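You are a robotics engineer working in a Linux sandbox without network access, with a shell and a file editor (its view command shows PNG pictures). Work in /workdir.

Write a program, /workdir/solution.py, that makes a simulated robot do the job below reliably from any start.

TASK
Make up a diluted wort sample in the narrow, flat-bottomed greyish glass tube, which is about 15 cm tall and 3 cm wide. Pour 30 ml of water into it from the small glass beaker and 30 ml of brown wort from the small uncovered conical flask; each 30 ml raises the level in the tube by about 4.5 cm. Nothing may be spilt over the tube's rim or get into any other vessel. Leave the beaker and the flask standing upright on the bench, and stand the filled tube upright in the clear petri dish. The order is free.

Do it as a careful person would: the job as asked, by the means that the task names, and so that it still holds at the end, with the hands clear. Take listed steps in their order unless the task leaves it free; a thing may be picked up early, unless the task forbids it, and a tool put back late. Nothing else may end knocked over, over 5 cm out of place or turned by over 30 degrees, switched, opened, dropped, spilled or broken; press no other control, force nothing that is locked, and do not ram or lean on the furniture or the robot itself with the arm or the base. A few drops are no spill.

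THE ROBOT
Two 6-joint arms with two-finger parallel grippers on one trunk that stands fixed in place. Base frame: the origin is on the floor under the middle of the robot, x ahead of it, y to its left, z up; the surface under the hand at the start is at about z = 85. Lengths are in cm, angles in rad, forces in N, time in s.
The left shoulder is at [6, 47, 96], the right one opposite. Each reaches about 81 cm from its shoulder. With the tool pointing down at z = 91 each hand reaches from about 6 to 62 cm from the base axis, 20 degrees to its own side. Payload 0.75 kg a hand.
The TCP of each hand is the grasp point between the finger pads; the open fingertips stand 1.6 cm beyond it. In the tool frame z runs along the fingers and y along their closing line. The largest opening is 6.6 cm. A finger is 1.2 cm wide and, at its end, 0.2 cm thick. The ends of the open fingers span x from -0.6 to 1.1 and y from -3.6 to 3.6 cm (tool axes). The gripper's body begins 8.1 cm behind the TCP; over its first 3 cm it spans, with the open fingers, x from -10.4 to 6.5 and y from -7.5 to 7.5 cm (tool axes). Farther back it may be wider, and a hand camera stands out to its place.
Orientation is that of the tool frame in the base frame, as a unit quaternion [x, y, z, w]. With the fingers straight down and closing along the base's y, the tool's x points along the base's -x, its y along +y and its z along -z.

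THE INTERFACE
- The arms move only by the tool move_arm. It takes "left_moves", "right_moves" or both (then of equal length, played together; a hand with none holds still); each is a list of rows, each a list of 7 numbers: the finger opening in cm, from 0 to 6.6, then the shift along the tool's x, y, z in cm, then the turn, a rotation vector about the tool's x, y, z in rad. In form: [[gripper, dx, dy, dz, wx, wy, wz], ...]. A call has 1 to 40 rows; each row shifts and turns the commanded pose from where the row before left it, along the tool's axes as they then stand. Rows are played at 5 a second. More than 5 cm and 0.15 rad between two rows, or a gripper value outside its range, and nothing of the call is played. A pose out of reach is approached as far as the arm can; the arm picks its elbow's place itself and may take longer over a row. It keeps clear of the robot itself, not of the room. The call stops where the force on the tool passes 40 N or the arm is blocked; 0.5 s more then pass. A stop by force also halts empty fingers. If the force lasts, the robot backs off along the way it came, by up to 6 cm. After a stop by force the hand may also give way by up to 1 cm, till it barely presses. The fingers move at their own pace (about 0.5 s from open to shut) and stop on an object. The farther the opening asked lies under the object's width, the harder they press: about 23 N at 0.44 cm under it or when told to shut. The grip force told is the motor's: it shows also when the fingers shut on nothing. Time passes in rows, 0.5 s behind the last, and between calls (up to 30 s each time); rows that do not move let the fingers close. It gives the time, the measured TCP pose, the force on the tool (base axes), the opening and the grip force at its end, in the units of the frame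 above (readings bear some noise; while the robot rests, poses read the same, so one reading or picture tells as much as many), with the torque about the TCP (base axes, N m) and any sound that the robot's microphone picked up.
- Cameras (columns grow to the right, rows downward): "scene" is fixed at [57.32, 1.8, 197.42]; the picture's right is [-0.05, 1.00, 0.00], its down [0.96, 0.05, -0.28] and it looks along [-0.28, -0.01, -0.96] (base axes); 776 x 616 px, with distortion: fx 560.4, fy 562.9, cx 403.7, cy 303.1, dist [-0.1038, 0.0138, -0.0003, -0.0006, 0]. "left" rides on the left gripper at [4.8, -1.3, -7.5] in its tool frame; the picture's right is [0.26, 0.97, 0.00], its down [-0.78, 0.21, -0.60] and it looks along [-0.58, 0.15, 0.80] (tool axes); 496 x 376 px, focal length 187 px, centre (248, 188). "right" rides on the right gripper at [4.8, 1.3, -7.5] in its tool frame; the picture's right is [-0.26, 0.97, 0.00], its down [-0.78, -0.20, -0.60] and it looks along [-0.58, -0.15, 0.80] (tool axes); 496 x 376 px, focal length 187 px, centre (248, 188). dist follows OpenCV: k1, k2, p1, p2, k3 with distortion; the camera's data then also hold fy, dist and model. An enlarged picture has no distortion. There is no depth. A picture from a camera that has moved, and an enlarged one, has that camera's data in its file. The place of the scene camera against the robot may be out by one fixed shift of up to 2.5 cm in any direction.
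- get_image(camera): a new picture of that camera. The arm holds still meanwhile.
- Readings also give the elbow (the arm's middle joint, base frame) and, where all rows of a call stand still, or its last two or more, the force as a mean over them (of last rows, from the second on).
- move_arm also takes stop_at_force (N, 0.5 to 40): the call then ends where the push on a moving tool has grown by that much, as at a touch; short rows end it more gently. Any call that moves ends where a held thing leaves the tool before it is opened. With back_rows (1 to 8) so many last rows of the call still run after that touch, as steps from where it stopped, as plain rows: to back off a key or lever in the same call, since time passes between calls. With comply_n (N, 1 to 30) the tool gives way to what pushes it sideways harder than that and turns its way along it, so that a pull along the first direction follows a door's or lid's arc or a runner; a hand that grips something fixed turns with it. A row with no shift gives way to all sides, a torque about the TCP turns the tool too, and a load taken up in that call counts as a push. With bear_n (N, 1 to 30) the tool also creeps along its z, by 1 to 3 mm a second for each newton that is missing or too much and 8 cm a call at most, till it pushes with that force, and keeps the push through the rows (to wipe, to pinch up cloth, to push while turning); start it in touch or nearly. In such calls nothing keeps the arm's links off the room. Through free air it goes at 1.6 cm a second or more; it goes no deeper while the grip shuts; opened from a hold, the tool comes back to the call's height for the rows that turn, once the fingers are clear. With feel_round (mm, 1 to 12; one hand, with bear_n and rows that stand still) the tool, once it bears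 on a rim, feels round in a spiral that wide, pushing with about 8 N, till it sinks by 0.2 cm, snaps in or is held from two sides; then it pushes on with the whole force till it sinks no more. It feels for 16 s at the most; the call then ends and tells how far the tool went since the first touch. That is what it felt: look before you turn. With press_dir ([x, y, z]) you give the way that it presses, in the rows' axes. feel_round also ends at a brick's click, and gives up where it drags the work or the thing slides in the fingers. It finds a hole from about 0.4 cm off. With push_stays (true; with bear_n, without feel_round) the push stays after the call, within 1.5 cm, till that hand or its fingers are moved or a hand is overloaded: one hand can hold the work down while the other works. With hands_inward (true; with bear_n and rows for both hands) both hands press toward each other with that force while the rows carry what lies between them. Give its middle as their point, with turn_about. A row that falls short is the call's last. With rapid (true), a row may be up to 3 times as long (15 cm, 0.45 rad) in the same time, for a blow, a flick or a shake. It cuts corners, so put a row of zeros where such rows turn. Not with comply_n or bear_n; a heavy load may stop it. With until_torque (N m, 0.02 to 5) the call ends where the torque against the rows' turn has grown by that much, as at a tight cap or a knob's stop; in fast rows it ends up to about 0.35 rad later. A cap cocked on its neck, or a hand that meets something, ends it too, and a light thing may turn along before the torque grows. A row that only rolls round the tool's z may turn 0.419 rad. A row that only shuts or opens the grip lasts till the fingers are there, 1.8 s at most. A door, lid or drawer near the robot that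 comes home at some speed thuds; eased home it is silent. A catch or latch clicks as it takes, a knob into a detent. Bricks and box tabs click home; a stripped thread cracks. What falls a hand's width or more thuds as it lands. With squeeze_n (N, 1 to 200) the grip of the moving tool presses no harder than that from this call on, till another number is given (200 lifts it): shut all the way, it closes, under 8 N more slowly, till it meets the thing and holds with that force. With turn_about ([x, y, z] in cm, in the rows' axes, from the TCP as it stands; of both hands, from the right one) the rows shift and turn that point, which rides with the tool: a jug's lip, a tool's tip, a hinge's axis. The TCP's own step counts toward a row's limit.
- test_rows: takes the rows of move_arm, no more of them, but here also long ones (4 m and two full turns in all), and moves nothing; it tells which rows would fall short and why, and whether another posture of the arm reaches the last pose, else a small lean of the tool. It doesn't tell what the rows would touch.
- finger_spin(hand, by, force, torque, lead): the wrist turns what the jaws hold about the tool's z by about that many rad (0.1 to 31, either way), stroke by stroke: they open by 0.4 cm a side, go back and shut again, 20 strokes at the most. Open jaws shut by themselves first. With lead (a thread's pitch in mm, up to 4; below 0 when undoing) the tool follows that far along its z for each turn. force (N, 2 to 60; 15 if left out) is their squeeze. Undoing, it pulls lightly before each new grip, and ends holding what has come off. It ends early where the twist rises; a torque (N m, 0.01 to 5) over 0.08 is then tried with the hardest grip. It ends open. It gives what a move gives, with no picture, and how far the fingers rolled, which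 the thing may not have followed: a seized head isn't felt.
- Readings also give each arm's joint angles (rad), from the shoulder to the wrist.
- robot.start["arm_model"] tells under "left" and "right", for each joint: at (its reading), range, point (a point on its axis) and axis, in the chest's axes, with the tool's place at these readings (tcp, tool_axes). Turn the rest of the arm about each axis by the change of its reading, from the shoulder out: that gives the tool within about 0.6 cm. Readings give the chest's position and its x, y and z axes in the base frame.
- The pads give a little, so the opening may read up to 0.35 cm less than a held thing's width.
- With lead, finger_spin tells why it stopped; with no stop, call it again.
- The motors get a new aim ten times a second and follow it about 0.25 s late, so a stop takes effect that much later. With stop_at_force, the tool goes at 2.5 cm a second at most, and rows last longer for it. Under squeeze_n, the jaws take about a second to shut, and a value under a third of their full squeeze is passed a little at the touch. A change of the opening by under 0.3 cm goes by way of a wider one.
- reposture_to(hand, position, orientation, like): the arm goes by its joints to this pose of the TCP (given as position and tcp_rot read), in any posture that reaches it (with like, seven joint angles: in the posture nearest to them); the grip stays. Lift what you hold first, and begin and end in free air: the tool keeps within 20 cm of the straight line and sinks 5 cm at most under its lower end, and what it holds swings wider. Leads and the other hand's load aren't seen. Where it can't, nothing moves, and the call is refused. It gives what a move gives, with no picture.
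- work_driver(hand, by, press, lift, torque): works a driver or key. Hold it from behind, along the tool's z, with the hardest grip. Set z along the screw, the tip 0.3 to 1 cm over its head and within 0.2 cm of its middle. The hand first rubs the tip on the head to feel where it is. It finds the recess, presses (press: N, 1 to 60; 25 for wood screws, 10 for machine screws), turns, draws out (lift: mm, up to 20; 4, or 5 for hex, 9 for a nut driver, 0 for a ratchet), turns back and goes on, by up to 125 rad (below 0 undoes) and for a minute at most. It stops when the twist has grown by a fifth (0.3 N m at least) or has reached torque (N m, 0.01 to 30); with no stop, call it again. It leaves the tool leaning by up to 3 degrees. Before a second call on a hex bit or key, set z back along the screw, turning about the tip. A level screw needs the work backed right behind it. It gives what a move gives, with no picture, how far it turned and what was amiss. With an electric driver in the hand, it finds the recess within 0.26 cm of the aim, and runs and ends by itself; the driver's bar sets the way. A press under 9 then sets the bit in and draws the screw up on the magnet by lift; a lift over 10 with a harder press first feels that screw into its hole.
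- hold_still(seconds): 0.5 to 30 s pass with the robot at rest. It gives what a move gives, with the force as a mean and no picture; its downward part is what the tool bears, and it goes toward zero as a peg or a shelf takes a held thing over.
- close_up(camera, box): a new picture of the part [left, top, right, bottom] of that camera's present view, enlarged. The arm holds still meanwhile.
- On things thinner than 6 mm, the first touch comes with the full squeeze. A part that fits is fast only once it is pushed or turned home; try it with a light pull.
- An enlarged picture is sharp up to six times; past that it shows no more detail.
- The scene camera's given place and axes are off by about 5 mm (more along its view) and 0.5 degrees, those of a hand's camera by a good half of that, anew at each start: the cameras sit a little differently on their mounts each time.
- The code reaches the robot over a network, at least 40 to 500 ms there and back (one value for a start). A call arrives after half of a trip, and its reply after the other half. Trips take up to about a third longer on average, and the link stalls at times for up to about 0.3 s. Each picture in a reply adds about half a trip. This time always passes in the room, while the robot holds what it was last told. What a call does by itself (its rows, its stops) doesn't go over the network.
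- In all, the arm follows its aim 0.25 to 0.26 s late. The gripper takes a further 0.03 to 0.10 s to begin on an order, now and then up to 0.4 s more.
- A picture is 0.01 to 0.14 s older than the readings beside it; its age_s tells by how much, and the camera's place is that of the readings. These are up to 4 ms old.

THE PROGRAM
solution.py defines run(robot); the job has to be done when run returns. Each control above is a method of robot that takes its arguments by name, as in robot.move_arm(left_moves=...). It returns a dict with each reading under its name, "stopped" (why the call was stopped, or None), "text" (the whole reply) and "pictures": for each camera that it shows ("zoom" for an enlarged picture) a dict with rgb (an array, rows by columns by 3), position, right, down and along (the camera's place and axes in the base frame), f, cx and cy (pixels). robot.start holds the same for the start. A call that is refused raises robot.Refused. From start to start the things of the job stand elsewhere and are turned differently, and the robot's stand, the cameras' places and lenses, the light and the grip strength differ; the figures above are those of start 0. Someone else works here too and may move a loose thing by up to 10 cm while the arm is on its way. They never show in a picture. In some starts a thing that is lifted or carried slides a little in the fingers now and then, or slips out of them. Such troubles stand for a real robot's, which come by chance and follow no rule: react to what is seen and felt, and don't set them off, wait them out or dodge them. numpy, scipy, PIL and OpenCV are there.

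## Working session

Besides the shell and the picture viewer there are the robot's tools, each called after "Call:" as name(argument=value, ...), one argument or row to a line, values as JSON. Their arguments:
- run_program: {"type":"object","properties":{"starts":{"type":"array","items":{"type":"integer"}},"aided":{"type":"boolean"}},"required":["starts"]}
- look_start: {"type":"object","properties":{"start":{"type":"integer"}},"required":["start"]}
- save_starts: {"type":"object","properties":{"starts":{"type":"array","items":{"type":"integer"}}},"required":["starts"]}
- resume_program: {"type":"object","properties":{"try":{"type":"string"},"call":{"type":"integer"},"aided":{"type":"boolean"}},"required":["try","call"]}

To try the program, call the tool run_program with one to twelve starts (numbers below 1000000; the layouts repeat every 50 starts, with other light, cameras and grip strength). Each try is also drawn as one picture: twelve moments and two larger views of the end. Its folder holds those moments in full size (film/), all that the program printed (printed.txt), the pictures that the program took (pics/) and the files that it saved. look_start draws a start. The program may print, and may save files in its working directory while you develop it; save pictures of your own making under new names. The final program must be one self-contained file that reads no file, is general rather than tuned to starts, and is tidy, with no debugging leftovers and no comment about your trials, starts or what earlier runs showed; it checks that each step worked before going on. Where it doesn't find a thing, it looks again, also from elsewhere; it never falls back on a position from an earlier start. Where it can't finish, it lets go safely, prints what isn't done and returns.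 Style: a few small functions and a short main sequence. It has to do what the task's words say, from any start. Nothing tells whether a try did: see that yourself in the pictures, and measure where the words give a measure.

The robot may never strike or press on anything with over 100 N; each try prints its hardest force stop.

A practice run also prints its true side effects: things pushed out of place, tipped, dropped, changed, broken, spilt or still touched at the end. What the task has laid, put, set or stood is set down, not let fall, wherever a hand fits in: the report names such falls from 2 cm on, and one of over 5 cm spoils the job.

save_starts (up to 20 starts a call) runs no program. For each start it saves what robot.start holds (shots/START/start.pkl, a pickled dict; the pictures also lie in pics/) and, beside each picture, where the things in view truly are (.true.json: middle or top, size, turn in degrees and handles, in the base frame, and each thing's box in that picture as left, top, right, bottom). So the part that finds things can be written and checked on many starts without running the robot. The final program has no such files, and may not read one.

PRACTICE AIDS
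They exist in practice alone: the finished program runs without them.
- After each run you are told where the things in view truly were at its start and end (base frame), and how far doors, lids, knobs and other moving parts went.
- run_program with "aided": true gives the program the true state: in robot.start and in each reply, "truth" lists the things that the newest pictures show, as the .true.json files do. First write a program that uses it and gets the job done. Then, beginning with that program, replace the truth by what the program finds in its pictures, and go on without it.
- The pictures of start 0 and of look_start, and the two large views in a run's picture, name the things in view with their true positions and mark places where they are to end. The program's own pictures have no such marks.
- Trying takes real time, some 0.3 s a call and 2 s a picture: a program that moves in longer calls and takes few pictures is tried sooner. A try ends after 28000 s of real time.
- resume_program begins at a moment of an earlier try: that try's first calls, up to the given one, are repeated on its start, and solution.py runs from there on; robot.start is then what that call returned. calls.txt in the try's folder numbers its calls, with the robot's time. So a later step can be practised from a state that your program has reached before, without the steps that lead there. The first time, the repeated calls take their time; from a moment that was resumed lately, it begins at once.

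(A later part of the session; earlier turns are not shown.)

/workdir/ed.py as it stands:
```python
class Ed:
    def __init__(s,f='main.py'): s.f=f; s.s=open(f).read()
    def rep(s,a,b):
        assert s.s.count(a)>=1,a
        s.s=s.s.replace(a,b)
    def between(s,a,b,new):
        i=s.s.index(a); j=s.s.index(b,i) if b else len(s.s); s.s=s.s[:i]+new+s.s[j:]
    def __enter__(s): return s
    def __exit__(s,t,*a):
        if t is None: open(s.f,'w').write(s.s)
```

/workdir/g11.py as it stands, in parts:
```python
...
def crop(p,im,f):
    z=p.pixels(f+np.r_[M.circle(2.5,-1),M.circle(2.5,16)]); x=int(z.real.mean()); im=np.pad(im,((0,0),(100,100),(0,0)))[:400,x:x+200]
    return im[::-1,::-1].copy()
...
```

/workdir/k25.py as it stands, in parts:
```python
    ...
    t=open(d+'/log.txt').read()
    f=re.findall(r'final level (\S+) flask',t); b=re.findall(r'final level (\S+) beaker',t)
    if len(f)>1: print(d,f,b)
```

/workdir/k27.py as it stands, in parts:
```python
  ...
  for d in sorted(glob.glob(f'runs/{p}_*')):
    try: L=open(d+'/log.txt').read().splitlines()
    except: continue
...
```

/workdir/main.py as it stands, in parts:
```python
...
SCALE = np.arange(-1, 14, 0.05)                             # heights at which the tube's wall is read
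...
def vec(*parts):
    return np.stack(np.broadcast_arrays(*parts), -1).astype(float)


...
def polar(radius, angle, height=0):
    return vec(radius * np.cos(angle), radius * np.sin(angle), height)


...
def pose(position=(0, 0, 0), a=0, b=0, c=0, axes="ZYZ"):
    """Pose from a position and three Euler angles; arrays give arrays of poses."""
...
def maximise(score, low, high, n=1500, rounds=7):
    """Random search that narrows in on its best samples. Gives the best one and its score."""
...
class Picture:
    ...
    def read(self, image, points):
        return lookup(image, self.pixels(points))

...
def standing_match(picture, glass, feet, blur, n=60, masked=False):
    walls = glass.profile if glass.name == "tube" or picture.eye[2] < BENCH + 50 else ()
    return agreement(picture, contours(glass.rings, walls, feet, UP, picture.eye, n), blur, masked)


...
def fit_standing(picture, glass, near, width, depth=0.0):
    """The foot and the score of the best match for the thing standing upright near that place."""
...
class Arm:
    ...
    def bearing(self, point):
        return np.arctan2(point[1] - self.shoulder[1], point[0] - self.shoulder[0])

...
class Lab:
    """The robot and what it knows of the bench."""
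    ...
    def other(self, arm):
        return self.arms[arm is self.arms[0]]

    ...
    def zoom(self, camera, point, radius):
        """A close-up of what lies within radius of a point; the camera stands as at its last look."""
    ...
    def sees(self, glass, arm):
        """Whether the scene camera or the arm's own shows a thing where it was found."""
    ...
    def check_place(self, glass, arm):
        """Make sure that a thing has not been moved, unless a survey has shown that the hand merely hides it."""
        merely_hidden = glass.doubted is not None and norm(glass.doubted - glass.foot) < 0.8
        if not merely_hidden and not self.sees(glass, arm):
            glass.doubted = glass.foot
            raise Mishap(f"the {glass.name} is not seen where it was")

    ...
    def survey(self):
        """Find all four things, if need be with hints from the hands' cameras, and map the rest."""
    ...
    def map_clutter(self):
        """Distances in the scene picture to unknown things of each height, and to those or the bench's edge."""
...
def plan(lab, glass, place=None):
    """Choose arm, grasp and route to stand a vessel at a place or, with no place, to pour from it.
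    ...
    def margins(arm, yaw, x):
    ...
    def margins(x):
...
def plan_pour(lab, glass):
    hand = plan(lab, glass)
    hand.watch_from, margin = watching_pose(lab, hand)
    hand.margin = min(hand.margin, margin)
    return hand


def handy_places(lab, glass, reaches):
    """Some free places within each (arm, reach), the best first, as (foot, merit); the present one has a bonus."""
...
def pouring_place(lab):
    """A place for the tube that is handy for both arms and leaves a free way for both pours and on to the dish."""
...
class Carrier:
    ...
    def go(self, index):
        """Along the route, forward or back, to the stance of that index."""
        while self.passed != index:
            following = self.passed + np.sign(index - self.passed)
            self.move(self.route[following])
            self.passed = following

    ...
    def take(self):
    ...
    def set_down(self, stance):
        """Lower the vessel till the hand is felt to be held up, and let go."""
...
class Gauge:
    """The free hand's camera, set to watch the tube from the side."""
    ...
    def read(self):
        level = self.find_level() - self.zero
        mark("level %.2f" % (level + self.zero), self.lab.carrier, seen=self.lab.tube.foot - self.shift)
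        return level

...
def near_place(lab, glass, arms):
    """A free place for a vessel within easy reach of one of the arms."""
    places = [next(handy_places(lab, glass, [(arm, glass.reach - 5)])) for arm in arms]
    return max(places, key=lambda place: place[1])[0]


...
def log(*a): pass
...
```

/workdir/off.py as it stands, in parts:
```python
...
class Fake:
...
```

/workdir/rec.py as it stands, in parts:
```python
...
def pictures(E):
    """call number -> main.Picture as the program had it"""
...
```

View /workdir/m.png

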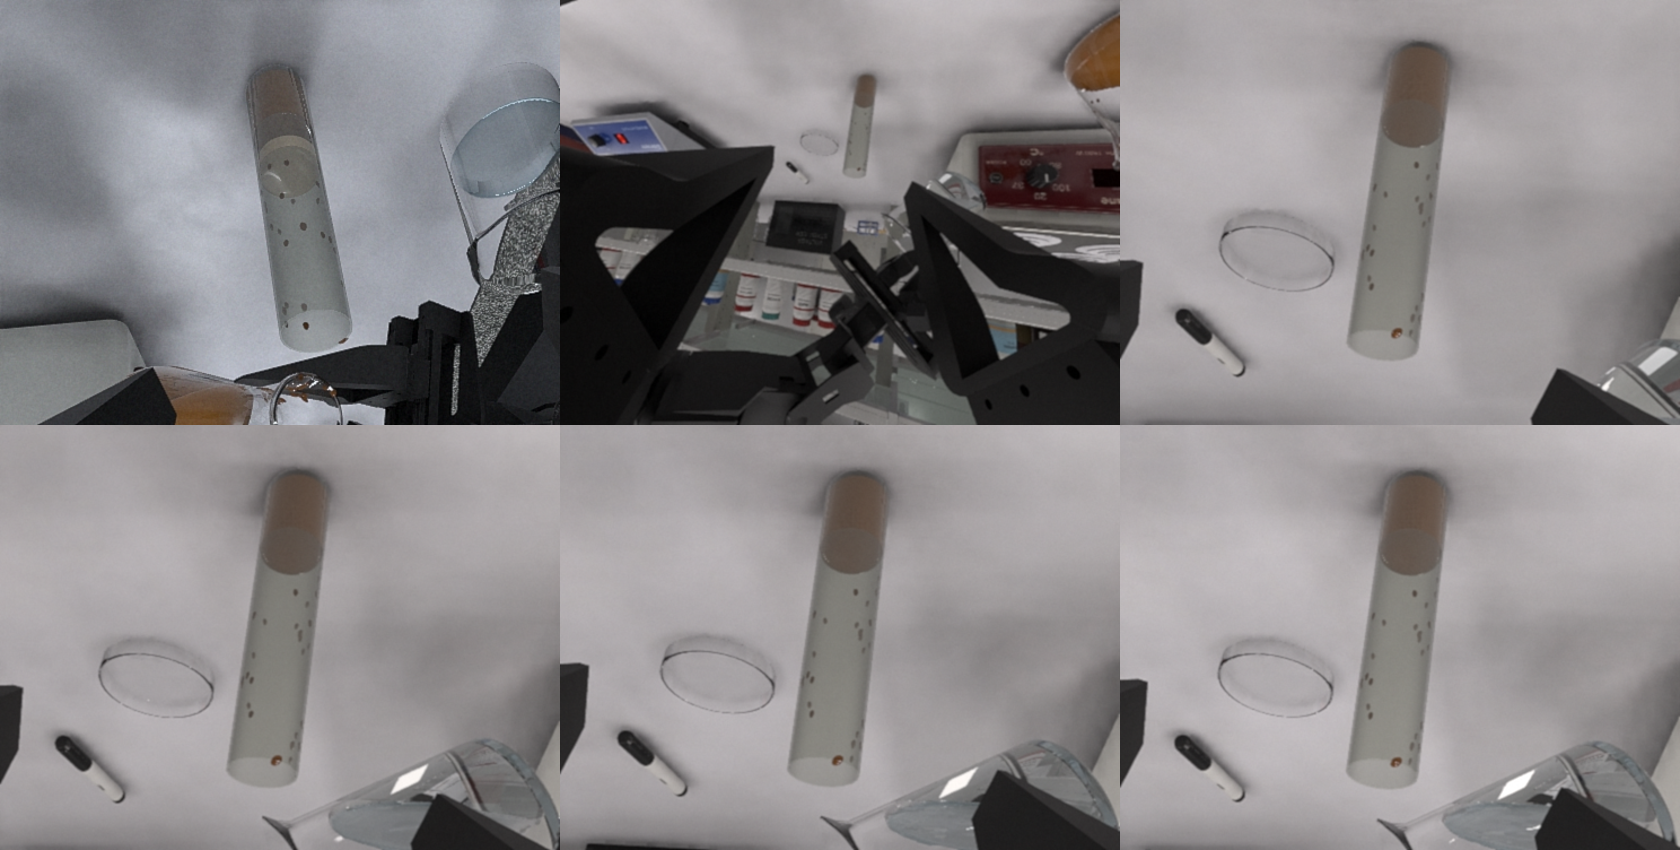

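```bash
cd /workdir && export OMP_NUM_THREADS=1 OPENBLAS_NUM_THREADS=1; cat > k29.py <<'E'
import json,sys,cv2,numpy as np,main as M,off,cam,time
from main import *
np.set_printoptions(precision=2,suppress=True,linewidth=190)
def load(run,n):
    d=json.load(open(f'runs/{run}/pics/{n}.json')); d['rgb']=cv2.imread(f'runs/{run}/pics/{n}.png')[...,::-1].copy(); return d
def setup(run,n,yaw,**feet):
    lab=M.Lab(off.Fake(cam.load(0)[0])); d=load(run,n); w=M.Picture(d,np.eye(4))
    for k,v in feet.items(): getattr(lab,k).foot=np.r_[v,85.]
    lab.beaker.spout=np.radians(yaw+180)
    s,_=M.maximise(lambda S:sum(M.standing_match(w,g,g.foot+S,1.) for g in lab.things),(-4,-4,-3),(4,4,3))
    lab.wide['scene']=M.Picture(d,M.pose(-s)); lab.map_clutter(); return lab
A=lambda:setup('049_start42','074_scene',-51,beaker=(34.6,2.6),tube=(49.5,10.4),flask=(40.2,25.2),dish=(46.9,-17.1))
B=lambda:setup('049_start42','233_scene',-51,beaker=(34.6,2.6),tube=(43.6,12.4),flask=(40.6,25),dish=(46.9,-17.1))
C=lambda:setup('049_start42','276_scene',-38,beaker=(37.1,4.4),tube=(43.6,12.4),flask=(40.6,25),dish=(46.9,-17.1))
if __name__=='__main__':
    M.log=print
    for f in (B,C):
        lab=f(); t=time.time(); h=M.plan_pour(lab,lab.beaker); print('margin',h.margin,time.time()-t,[M.near_place(lab,lab.beaker,[a]) for a in lab.arms])
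    lab=A(); print(M.pouring_place(lab))
E
cat > k30.py <<'E'
import sys,glob,rec,pickle,numpy as np,cv2,main as M
from main import *
def walls(picture,foot):
    away = np.arctan2(*(foot - picture.eye)[1::-1]) + np.linspace(-0.9, 0.9, 41)
    colour = np.log(cv2.GaussianBlur(picture.rgb.astype(np.float32), (0, 0), 1.5) + 10)
    colour = vec(colour.mean(2), colour[..., 0] - colour[..., 2])
    return np.array([picture.read(colour, foot + polar(radius, away, SCALE[:, None])) for radius in (1.45, -1.45)],np.float32)
if __name__=='__main__':
  out=[]
  for d in sorted(sum((glob.glob(f'runs/{p}_*') for p in sys.argv[1:]),[])):
    try: E=rec.load(d); P=rec.pictures(E)
    except Exception as x: continue
    for e in E:
        if e['call']=='mark' and e['mark'].startswith('level') and e['n'] in P and e.get('glass')=='beaker':
            out.append((d,e['n'],float(e['mark'].split()[1]),walls(P[e['n']](),e['seen'])))
  pickle.dump(out,open('walls3.pkl','wb')); print(len(out))
E
time (timeout 200 python3 k30.py 030 031 032 033 034 035 036 037 038 043 046 048 > o2.txt 2>&1 & timeout 200 python3 k29.py | cut -c1-160; wait); cat o2.txt
```

```text
plan beaker left -1 [1.82 2.25 0.17 5.5  6.98 0.1  0.02] -2.3 [0.18 0.39 0.18 0.66 0.77 0.8  0.76 0.8 ]
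watch [ 1.23 23.71 27.9   0.92] -0.23 [0.91 1.54 3.6  4.06 4.39]
margin 0.17720455757079256 2.9716951847076416 [array([37.,  4., 85.]), array([ 42., -30.,  85.])]
plan beaker left -1 [ 1.7   2.48 -0.21  5.5   5.64  0.32  0.42] -4.1 [ 0.4  -0.73  0.4   0.82  0.82  1.05  0.85  0.82]
watch [ 1.35 24.08 27.39  0.91] -0.29 [0.92 1.42 3.5  4.17 4.34]
margin -0.7346999005956258 2.843151330947876 [array([37.1,  4.4, 85. ]), array([ 42., -30.,  85.])]
plan flask left 1 [ 0.33 -1.86  0.01  5.84  8.36  0.44 -0.13] -0.13 [1.32 1.   1.51 1.36 1.96 1.36 1.96 1.46]
watch [ 0.22 26.21 26.    0.89] -0.56 [0.92 1.66 1.44 4.05 1.81]
station flask [43.5 12.5 85. ] 1.17
plan beaker left -1 [ 1.8   2.25  0.12  5.5   6.12 -0.31 -0.48] -2.25 [0.14 0.47 0.14 0.75 0.81 0.85 0.93 0.79]
watch [ 1.27 23.9  27.53  0.92] -0.25 [0.92 1.51 3.64 4.12 4.41]
station beaker [43.5 12.5 85. ] 0.67
plan tube right 1 [ 0.47 -0.07 -0.6   6.42  8.78  0.53  0.13] -0.41 [0.71 0.65 0.71 1.86 0.9  5.56]
station tube [43.5 12.5 85. ] 0.59
plan flask left 1 [ 0.29 -1.79 -0.38  6.34  8.28 -0.2   0.35] -0.11 [1.41 1.16 1.61 1.31 1.61 1.51 2.31 1.77]
watch [ 0.78 28.   26.26  0.8 ] -0.53 [0.78 3.4  1.49 4.4  0.86]
station flask [38.5 13.5 85. ] 0.94
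plan beaker left -1 [ 1.95  2.25  0.22  5.5  10.87 -0.01  0.06] -1.12 [0.39 1.4  0.39 1.22 0.94 1.95 1.05 0.93]
watch [ 1.21 23.15 28.07  0.94] -0.19 [0.92 1.62 3.83 3.9  4.36]
station beaker [38.5 13.5 85. ] 0.48
plan flask left 1 [ 0.21 -1.24 -0.52  9.01 13.98  0.18  0.3 ] -0.61 [2.11 1.41 1.67 0.97 1.67 0.87 1.73 0.58]
watch [-0.22 24.63 30.98  0.99] -0.49 [1.08 1.   1.   4.46 1.73]
station flask [45.5  7.5 85. ] 0.75
plan beaker left 1 [ 1.52  2.25  0.4   5.57  5.52  0.38 -0.18] -5.76 [-0.28  0.96 -0.29 -0.12  0.12  1.02  0.65  1.15]
watch [ 1.12 27.05 29.48  1.05] -0.26 [1.25 0.95 1.08 4.75 5.97]
station beaker [45.5  7.5 85. ] 0.25
plan flask left 1 [ 0.31 -1.08 -0.63 10.96 13.    0.1  -0.1 ] -0.48 [1.9  1.52 1.86 0.78 1.86 0.85 1.94 0.88]
watch [-0.1  28.   26.    0.93] -0.66 [0.88 1.5  0.95 3.91 2.04]
station flask [47.  16.5 85. ] 0.8
plan beaker left 1 [ 1.    2.25  2.25  6.78 17.    0.09 -0.33] -3.19 [ 0.38  2.33  0.38 -0.2   0.78  0.98  1.21  0.99]
watch [ 0.04 28.   26.    0.88] -0.74 [0.82 0.94 2.69 4.07 3.55]
station beaker [47.  16.5 85. ] 0.3
plan flask left 1 [ 0.3  -1.83  0.01 16.81 12.61  0.09  0.36] -0.2 [1.34 0.95 1.62 1.76 2.18 0.97 2.28 0.97]
watch [ 0.17 23.06 29.09  0.89] -0.56 [0.89 0.98 1.48 3.81 0.91]
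station flask [34.5 16.5 85. ] 0.66
plan beaker left -1 [1.96 2.25 0.21 5.5  7.97 0.07 0.01] -1.05 [0.39 2.44 0.39 1.58 1.36 2.39 1.15 1.57]
watch [ 1.29 23.6  27.6   0.92] -0.25 [0.91 1.72 3.89 4.02 4.15]
station beaker [34.5 16.5 85. ] 0.2
plan flask left 1 [ 0.28 -1.37 -0.21 11.58  7.26 -0.02 -0.1 ] -0.71 [2.12 1.41 1.72 0.99 1.62 0.86 1.61 0.88]
watch [-0.14 28.   26.04  0.86] -0.63 [0.94 1.49 0.96 4.13 3.45]
station flask [48.5 11.5 85. ] 0.66
plan beaker left 1 [ 1.    2.25  2.37  6.71 14.64  0.16  0.37] -5.48 [ 0.39  1.36  0.39 -0.66  0.39  0.53  0.56  0.53]
watch [ 0.02 28.   26.    0.9 ] -0.85 [0.73 0.9  2.58 4.01 3.41]
station beaker [48.5 11.5 85. ] 0.16
[43.5 12.5 85. ]
557
real	0m51.661s
user	1m5.082s
sys	0m3.486s
```

```bash
cd /workdir && export OMP_NUM_THREADS=1 OPENBLAS_NUM_THREADS=1; python3 - <<'E'
from ed import Ed
with Ed() as e:
    e.rep('''def handy_places(lab, glass, reaches):''','''def handy_places(lab, glass, reaches, count=6):''')
    e.rep('''    for _ in range(6):
        foot = feet[merits.argmax()]''','''    for _ in range(count):
        foot = feet[merits.argmax()]''')
    e.rep('''    lab.tube.foot = present
    return best
''','''    lab.tube.foot = present
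    return best


def helpful_move(lab, pourer):
    """For a pour that is tight, the move of its vessel or of the tube that leaves the most room; None if none helps."""
    glass, both = pourer.glass, [(arm, 74) for arm in lab.arms]
    options = [(glass, [(pourer.arm, glass.reach - 5)]), (glass, [(lab.other(pourer.arm), glass.reach - 5)]),
               (lab.tube, both + [(pourer.arm, glass.reach)])]
    best, best_margin = None, pourer.margin + 0.15
    for thing, reaches in options:
        present = thing.foot, thing.spout
        for place, merit in handy_places(lab, thing, reaches, 4):
            if best_margin < 0.6 and merit > -0.5 and (mover := plan(lab, thing, place)).margin > best_margin:
                thing.foot, thing.spout = place, thing.spout and mover.route[-1, 3]
                margin = min(mover.margin, plan_pour(lab, glass).margin)
                thing.foot, thing.spout = present
                log("option", thing.name, place, round(merit, 2), round(mover.margin, 2), round(margin, 2))
                if margin > best_margin:
                    best, best_margin = (mover, place), margin
    return best
''')
    e.between('''def stand(lab, glass, place, base=None):''','''    if norm((base.foot if base else place)''','''def carry(lab, hand, place, base=None):
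    hand.take()
    hand.go(2)
    if base and not lab.sees(base, hand.arm):
        hand.go(1)
        lab.check_place(base, hand.arm)
        hand.go(2)
    hand.set_down(hand.route[3])
    hand.glass.foot = place
    lab.survey()


def stand(lab, glass, place, base=None):
    """Stand a vessel at a place, on the bench or on a base."""
    if norm(place - glass.foot) > 2.5:
        carry(lab, plan(lab, glass, place), place, base)
''')
    e.between('''    if hand.margin < (0.1 if glass.spout is None else 0.35):''','''    gauge = Gauge(lab, hand)''','''    if hand.margin < (0.1 if glass.spout is None else 0.35) and (move := helpful_move(lab, hand)):
        carry(lab, *move)
        hand = plan_pour(lab, glass)
''')
    e.rep("thing.spout and mover.route[-1, 3]","None if thing.spout is None else mover.route[-1, 3]")
E
cat > k31.py <<'E'
import k29,main as M,time
M.log=lambda *a: print(*a,flush=True) if a[0]=='option' else None
for f in (k29.B,k29.C):
    lab=f(); t=time.time(); h=M.plan_pour(lab,lab.beaker)
    for a in lab.arms: print([(p[:2],round(m,2)) for p,m in M.handy_places(lab,lab.beaker,[(a,49)],4)])
    m=M.helpful_move(lab,h); print('direct',h.margin,m and (m[0].glass.name,m[1]),time.time()-t)
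E
cat > k32.py <<'E'
import pickle,numpy as np,cv2,k29,k30,main as M
from main import *
D=pickle.load(open('walls3.pkl','rb'))
lab=k29.M.Lab(k29.off.Fake(k29.cam.load(0)[0])); foot=vec(44.3,-8.7,85)
X=[]
for n in ('252_zoom','321_zoom','392_zoom','460_zoom','533_zoom'):
    p=Picture(k29.load('049_start47',n),np.eye(4)); f,s=fit_standing(p,lab.tube,foot,5,3); print(f,s)
    X.append(('47',n,4.7,k30.walls(p,f)))
pickle.dump(X,open('walls47.pkl','wb'))
E
time (timeout 200 python3 k32.py > o2.txt 2>&1 & timeout 200 python3 k31.py | sed 's/array//g; s/np.float64//g' | cut -c1-160; wait); cat o2.txt
```

```text
[(([37.,  4.]), (0.59)), (([36.,  9.]), (0.25)), (([36. , 15.5]), (0.24)), (([42. ,  4.5]), (0.22))]
[(([ 42., -30.]), (1.18)), (([ 47., -30.]), (1.16)), (([ 52., -30.]), (1.15)), (([ 38.5, -26. ]), (1.05))]
option beaker [37.  4. 85.] 0.59 0.93 0.69
direct 0.17720455757079256 ('beaker', ([37.,  4., 85.])) 8.449821949005127
[(([37.1,  4.4]), (0.83)), (([36. , 15.5]), (0.24)), (([36. ,  9.5]), (0.22)), (([42.5,  4.5]), (0.21))]
[(([ 42., -30.]), (1.18)), (([ 47., -30.]), (1.16)), (([ 52., -30.]), (1.15)), (([ 38.5, -26. ]), (1.05))]
option beaker [37.1  4.4 85. ] 0.83 0.95 0.73
direct -0.722020614729613 ('beaker', ([37.1,  4.4, 85. ])) 7.903143882751465
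[44.64 -8.68 85.28] 0.6802862071842042
[44.7  -8.69 85.23] 0.6863713400383544
[44.88 -8.73 85.18] 0.6886845092618288
[44.77 -8.68 85.19] 0.6846056431298321
[44.67 -8.7  85.26] 0.6912127524054601
real	0m17.502s
user	0m18.673s
sys	0m0.728s
```

```bash
cd /workdir && export OMP_NUM_THREADS=1 OPENBLAS_NUM_THREADS=1; cat > k33.py <<'E'
import k29,main as M,numpy as np
M.log=print
lab=k29.B()
for i in range(5): M.plan(lab,lab.beaker,np.array([37,4,85.]))
M.plan(lab,lab.beaker,np.array([42,-30,85.]))
E
cat > k34.py <<'E'
import pickle,numpy as np,cv2
from main import *
np.set_printoptions(precision=2,suppress=True,linewidth=190)
D=pickle.load(open('walls3.pkl','rb'))+pickle.load(open('walls47.pkl','rb'))
K=np.outer(np.repeat([1,-1],6),np.ones(7))/42
rows=[];prev={}
for d,n,lv,W in D:
    known=prev.get(d,4.7)
    if lv==lv: prev[d]=lv
    far,near=(cv2.filter2D(w,-1,K)/(0.08,0.04) for w in W)
    f,nr,br=np.percentile(np.tanh([norm(far,axis=2),abs(near[...,0])+near[...,1],far[...,1]]),30,axis=2)
    win=(abs(SCALE-known-2)<3)*(SCALE<12); o=[]
    for sc in (f*nr,f*np.maximum(nr,0.25*br),f*np.maximum(nr,0.4*br),f*(nr+.25*br),br):
        sc=sc*win; at=abs(SCALE-lv)<0.35; o+=[SCALE[sc.argmax()]-lv,sc[at].max(initial=0),sc[abs(SCALE-lv)>0.6].max(initial=0)]
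    rows.append(o)
    if d=='47' or lv!=lv or o[1]<0.2 or max(abs(o[3]),abs(o[6]),abs(o[9]))>.25: print(d[-9:],n,lv,np.array(o))
R=np.array(rows); R=R[~np.isnan(R[:,0])]
for k in range(5):
    e,a,b=R[:,3*k:3*k+3].T; print(k,'wrong',(abs(e)>.3).sum(),'true pct',np.percentile(a,[0,1,5,25]),'false pct',np.percentile(b,[50,95,99,100]),'ratio',np.percentile(b/a,[95,99,100]))
E
(python3 k33.py > o1.txt & python3 k34.py; wait); cat o1.txt
```

```text
start1210 269 6.8 [ 0.    0.31  0.3   0.    0.31  0.3   0.    0.31  0.3  -1.45  0.24  0.32 -3.25  0.23  0.64]
start1210 271 5.3 [1.6  0.   0.25 1.6  0.   0.25 1.6  0.   0.25 1.5  0.   0.18 1.1  0.   0.26]
start1314 295 4.85 [ 0.    0.94  0.23  0.    0.94  0.23  0.    0.94  0.31  0.3   0.73  0.21 -0.55  0.71  0.8 ]
start2423 225 6.2 [ 0.    0.6   0.5   0.    0.6   0.5   0.    0.6   0.5  -1.15  0.49  0.54 -0.6   0.    0.18]
start3387 320 7.25 [ 2.45  0.    0.67  2.45  0.    0.67  2.45  0.    0.67  2.45  0.    0.84  2.5  -0.    0.77]
start3387 322 7.2 [0.   0.7  0.62 0.   0.7  0.62 0.   0.7  0.62 2.5  0.52 0.78 2.55 0.   0.75]
start4011 290 7.1 [ 0.4   0.    0.05  0.4   0.    0.05  0.4   0.    0.05  0.4   0.    0.04  1.15 -0.    0.06]
start5017 239 4.55 [0.   0.94 0.3  0.   0.94 0.3  0.   0.94 0.3  0.35 1.07 0.31 0.3  0.69 0.13]
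start5017 256 6.9 [ 0.    0.67  0.61  0.    0.67  0.61  0.    0.67  0.61 -0.75  0.61  0.65 -2.7   0.2   0.51]
start5017 258 6.85 [ 0.    0.73  0.64  0.    0.73  0.64  0.    0.73  0.64 -0.7   0.67  0.68 -0.35  0.25  0.2 ]
start7029 237 7.35 [ 0.    0.53  0.41  0.    0.53  0.41  0.    0.53  0.41 -1.9   0.4   0.4  -3.95  0.28  0.72]
47 252_zoom 4.7 [-1.    0.01  0.07 -1.    0.01  0.19 -1.    0.01  0.31 -1.    0.01  0.26 -1.    0.04  0.79]
47 321_zoom 4.7 [ 0.85  0.01  0.05 -1.    0.01  0.14 -1.    0.01  0.23 -1.    0.01  0.18 -1.    0.    0.64]
47 392_zoom 4.7 [ 0.6   0.01  0.04 -1.    0.01  0.1  -1.    0.01  0.16  0.6   0.01  0.04 -1.    0.04  0.5 ]
47 460_zoom 4.7 [ 0.9   0.01  0.06 -1.    0.01  0.16 -1.    0.01  0.26 -1.    0.01  0.1  -1.    0.    0.69]
47 533_zoom 4.7 [-1.    0.01  0.18 -1.    0.01  0.2  -1.    0.01  0.31 -1.    0.01  0.37 -1.    0.    0.8 ]
0 wrong 8 true pct [0.   0.01 0.39 0.61] false pct [0.05 0.3  0.5  0.67] ratio [0.62 6.05  nan]
1 wrong 8 true pct [0.   0.01 0.39 0.61] false pct [0.05 0.3  0.5  0.67] ratio [ 0.62 17.43   nan]
2 wrong 8 true pct [0.   0.01 0.39 0.61] false pct [0.06 0.31 0.5  0.67] ratio [ 0.62 27.88   nan]
3 wrong 16 true pct [0.   0.01 0.33 0.51] false pct [0.06 0.31 0.51 0.84] ratio [ 0.69 16.61   nan]
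4 wrong 411 true pct [0.   0.   0.   0.03] false pct [0.1  0.59 0.76 0.82] ratio [nan nan nan]
plan beaker left -1 [ 1.44  0.43 -0.02  6.56  6.74 -0.25  0.1 ] -0.06 [0.96 2.6  0.96 2.17 0.97 1.56]
plan beaker left -1 [ 1.41  0.42 -0.02  6.82  7.81  0.23 -0.  ] -0.06 [1.   2.56 0.96 2.1  0.96 1.41]
plan beaker left -1 [ 1.46  0.19  0.17  6.44  6.59  0.17 -0.06] -0.06 [0.98 2.58 0.92 2.12 0.92 1.52]
plan beaker left -1 [ 1.41  0.56 -0.15  6.78  7.99  0.26  0.12] -0.07 [0.96 2.64 0.95 2.05 0.95 1.37]
plan beaker left -1 [ 1.41  0.6  -0.2   6.51  7.92 -0.18 -0.06] -0.06 [0.96 2.67 0.96 2.22 0.96 1.54]
plan beaker right -1 [ 1.33  2.12 -0.04  5.57  7.95 -0.01 -0.09] -0.14 [0.88 1.95 0.88 2.26 1.74 2.29]
/workdir/k34.py:19: RuntimeWarning: divide by zero encountered in divide
  e,a,b=R[:,3*k:3*k+3].T; print(k,'wrong',(abs(e)>.3).sum(),'true pct',np.percentile(a,[0,1,5,25]),'false pct',np.percentile(b,[50,95,99,100]),'ratio',np.percentile(b/a,[95,99,100]))
numpy/lib/_function_base_impl.py:4671: RuntimeWarning: invalid value encountered in subtract
  diff_b_a = subtract(b, a)
/workdir/k34.py:19: RuntimeWarning: invalid value encountered in divide
  e,a,b=R[:,3*k:3*k+3].T; print(k,'wrong',(abs(e)>.3).sum(),'true pct',np.percentile(a,[0,1,5,25]),'false pct',np.percentile(b,[50,95,99,100]),'ratio',np.percentile(b/a,[95,99,100]))
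```

```bash
cd /workdir && python3 - <<'E'
from ed import Ed
with Ed() as e:
    e.rep('''                thing.foot, thing.spout = place, None if thing.spout is None else mover.route[-1, 3]
''','''                turn = mover.route[-1, 3] - mover.route[0, 3]
                thing.foot, thing.spout = place, None if thing.spout is None else thing.spout + turn
''')
    e.rep('''        found = margins(arm, yaw, x)
''','''        if place is not None and glass.spout is not None:       # a spout that points at the arm is hard to pour from
            flaws.append(np.minimum(np.cos(spout + turn - arm.bearing(place)), 0))
        found = margins(arm, yaw, x)
''')
from PIL import Image
import glob
d='runs/049_start47/pics/'
fs=[f for f in sorted(glob.glob(d+'*zoom.png')) if 172<=int(f.split('/')[-1][:3])<=194]
print([f.split('/')[-1][:3] for f in fs],Image.open(fs[0]).size)
m=Image.new('RGB',(170*len(fs),620))
for i,f in enumerate(fs):
    im=Image.open(f).convert('RGB').resize((560,425)); m.paste(im.crop((235,40,365,400)).resize((170,620)),(170*i,0))
m.save('m.png')
E
sed -n 150,176p runs/049_start47/calls.txt | tr '\n' ';'; export OMP_NUM_THREADS=1 OPENBLAS_NUM_THREADS=1; python3 k31.py | sed 's/array//g; s/np.float64//g' | cut -c1-160
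```

```text
['172', '174', '176', '178', '180', '183', '185', '187', '192', '194'] (496, 376)
150 300.4 s move_arm;151 300.5 s close_up;152 301.6 s move_arm;153 301.7 s close_up;154 302.8 s move_arm;155 302.9 s close_up;156 304.0 s move_arm;157 304.2 s close_up;158 305.3 s move_arm;159 305.4 s close_up;160 306.6 s move_arm;161 306.7 s close_up;162 308.0 s move_arm;163 309.5 s move_arm;164 310.3 s move_arm;165 312.9 s hold_still;166 313.1 s close_up;167 315.8 s hold_still;168 315.9 s close_up;169 317.2 s move_arm;170 318.1 s move_arm;171 323.1 s move_arm;172 325.4 s move_arm;173 331.9 s move_arm;174 333.1 s move_arm;175 333.9 s move_arm;176 335.6 s move_arm;[(([37.,  4.]), (0.59)), (([36.,  9.]), (0.25)), (([36. , 15.5]), (0.24)), (([42. ,  4.5]), (0.22))]
[(([ 42., -30.]), (1.18)), (([ 47., -30.]), (1.16)), (([ 52., -30.]), (1.15)), (([ 38.5, -26. ]), (1.05))]
option beaker [37.  4. 85.] 0.59 0.84 0.62
direct 0.17720455757079256 ('beaker', ([37.,  4., 85.])) 9.07355284690857
[(([37.1,  4.4]), (0.83)), (([36. , 15.5]), (0.24)), (([36. ,  9.5]), (0.22)), (([42.5,  4.5]), (0.21))]
[(([ 42., -30.]), (1.18)), (([ 47., -30.]), (1.16)), (([ 52., -30.]), (1.15)), (([ 38.5, -26. ]), (1.05))]
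option beaker [37.1  4.4 85. ] 0.83 0.88 -0.65
option beaker [36.  15.5 85. ] 0.24 0.71 0.53
option beaker [36.   9.5 85. ] 0.22 0.98 0.02
option beaker [42.5  4.5 85. ] 0.21 0.83 -0.18
option beaker [ 42. -30.  85.] 1.18 0.85 -4.7
option beaker [ 47. -30.  85.] 1.16 0.84 -4.64
option beaker [ 52. -30.  85.] 1.15 0.83 -4.68
option beaker [ 38.5 -26.   85. ] 1.05 0.82 -4.68
option tube [45.5 13.5 85. ] 1.06 0.97 -0.4
option tube [47.5  8.5 85. ] 0.82 0.96 -0.69
option tube [35.  15.5 85. ] 0.8 0.9 0.59
option tube [40.  14.5 85. ] 0.74 0.96 0.59
direct -0.722020614729613 ('tube', ([35. , 15.5, 85. ])) 72.86965227127075
```

View /workdir/m.png

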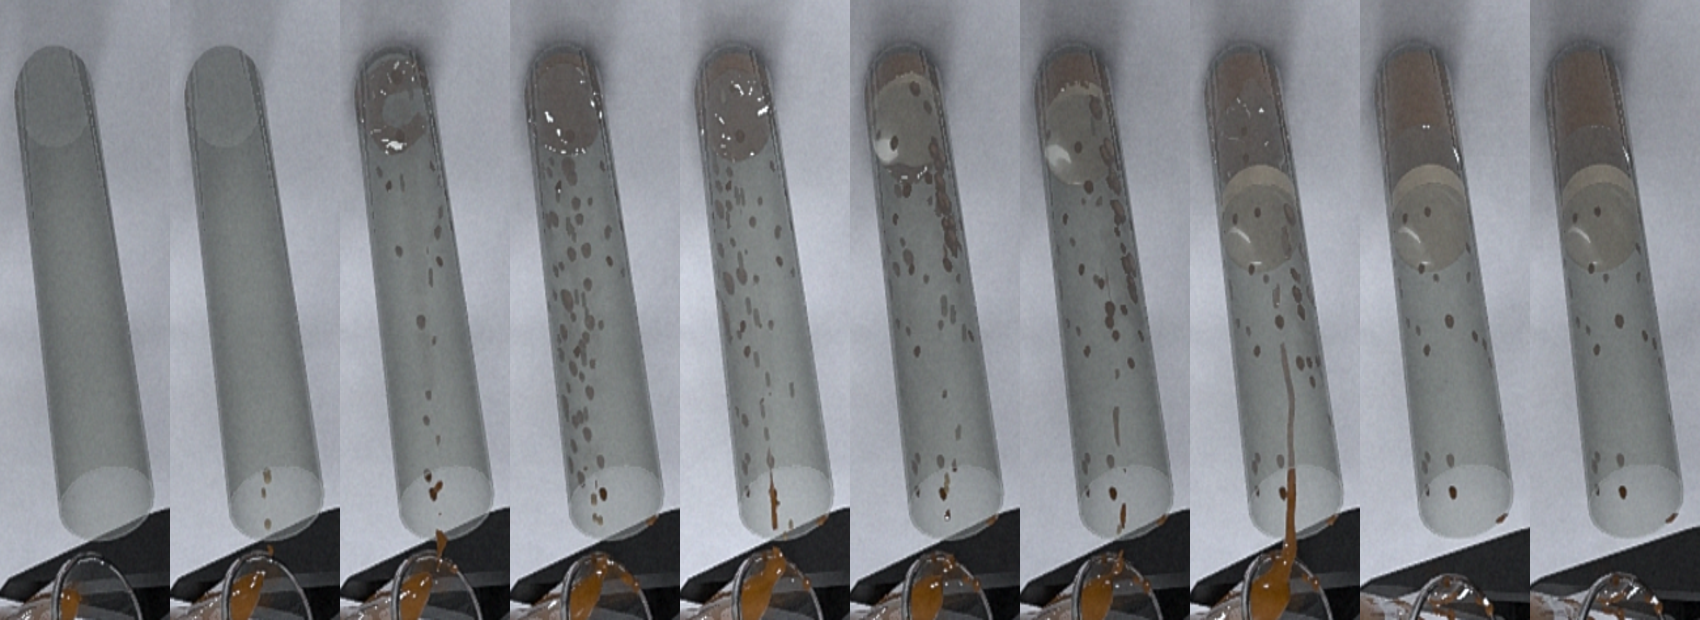

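```bash
cd /workdir && cat > k35.py <<'E'
import sys,glob,os,json,numpy as np,cv2
def seq(d):
    C=[l.split() for l in open(d+'/calls.txt') if l[0].isdigit()]
    files=iter(sorted((f for f in glob.glob(d+'/pics/*.png') if '/000_' not in f),key=lambda f:int(os.path.basename(f).split('_')[0])))
    groups=[];last=None
    for a,b in zip([['']*4]+C,C):
        if b[3] in('close_up','get_image'):
            f=next(files)
            if b[3]=='get_image': last=None
            elif a[3]=='hold_still':
                if last is None: last=[];groups.append(last)
                last.append(f)
    return groups
if __name__=='__main__':
    ims=[]
    for d in sorted(sum((glob.glob(f'runs/{p}*') for p in sys.argv[3:]),[])):
        g=seq(d)
        if len(g)<2: continue
        im=cv2.imread(g[int(sys.argv[1])][int(sys.argv[2])])[20:350,190:310].copy()
        cv2.putText(im,d.split('start')[-1],(2,325),0,.5,(0,0,255),1); ims.append(im)
    n=14 if len(ims)>20 else 10
    while len(ims)%n: ims.append(ims[0]*0)
    m=np.vstack([np.hstack(ims[i:i+n]) for i in range(0,len(ims),n)])
    cv2.imwrite('m.png',cv2.resize(m,None,fx=1.4,fy=1.4) if n==10 else m)
E
python3 k35.py 0 -1 046 047 048 049
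```

```text
(no output)
```

View /workdir/m.png

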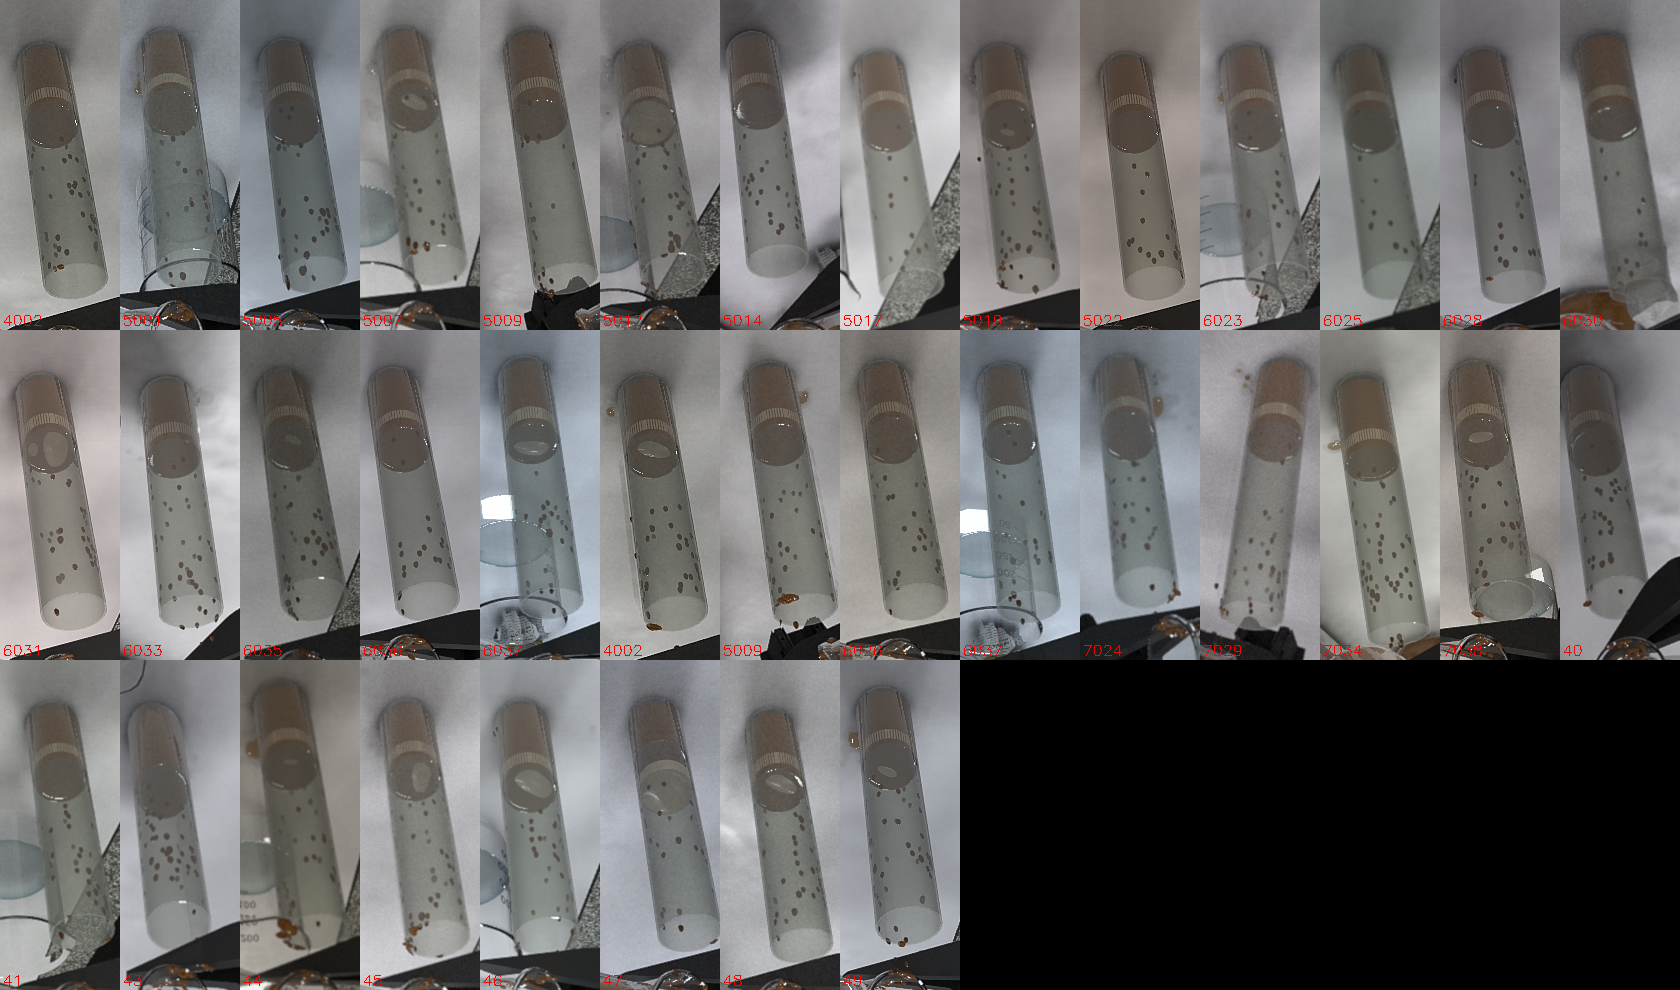

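```bash
cd /workdir && python3 k35.py 1 -1 046 047 048 049; cat > k36.py <<'E'
import pickle,re,numpy as np,cv2
from main import *
np.set_printoptions(precision=2,suppress=True,linewidth=190)
D=pickle.load(open('walls3.pkl','rb'))+pickle.load(open('walls47.pkl','rb'))
K=np.outer(np.repeat([1,-1],6),np.ones(7))/42
cnt={};G=[]
for d,n,lv,W in D:
    cnt[d]=cnt.get(d,0)+1
    if cnt[d]>2 and d!='47': continue
    w=5.7 if d=='47' else float(re.findall(r'final level (\S+) flask',open(d+'/log.txt').read())[-1])
    far,near=(cv2.filter2D(x,-1,K)/(0.08,0.04) for x in W)
    f,nr,br=np.percentile(np.tanh([norm(far,axis=2),abs(near[...,0])+near[...,1],far[...,1]]),30,axis=2)
    win=(abs(SCALE-w-1)<4)*(SCALE<12)
    sc=f*np.maximum(nr,.4*br)*win; r=SCALE[sc.argmax()]; 
    G.append((r-w,r-lv,sc.max(),sc[abs(SCALE-r)>.6].max()))
    if abs(r-w)>.5 or G[-1][3]>.6*G[-1][2] or sc.max()<.3: print(d[-9:],n,'wort',w,'old',lv,'new',round(r,2),np.array(G[-1][2:]),'f,n,b',np.array([f,nr,br])[:,sc.argmax()])
G=np.array(G[:-5]); print(len(G),G[:,0].mean(),G[:,0].std())
E
python3 k36.py
```

```text
start4016 243 wort 4.7 old 4.15 new 4.15 [0.79 0.09] f,n,b [0.98 0.81 0.91]
start4016 245 wort 4.7 old 4.15 new 4.15 [0.81 0.07] f,n,b [0.98 0.83 0.9 ]
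47 252_zoom wort 5.7 old 4.7 new 3.4 [0.94 0.04] f,n,b [0.99 0.95 0.93]
47 321_zoom wort 5.7 old 4.7 new 3.35 [0.93 0.05] f,n,b [0.99 0.95 0.94]
47 392_zoom wort 5.7 old 4.7 new 3.3 [0.94 0.04] f,n,b [0.99 0.95 0.93]
47 460_zoom wort 5.7 old 4.7 new 3.35 [0.92 0.06] f,n,b [0.98 0.94 0.93]
47 533_zoom wort 5.7 old 4.7 new 3.4 [0.93 0.05] f,n,b [0.98 0.95 0.92]
144 -0.09548611111110608 0.1726944550560289
```

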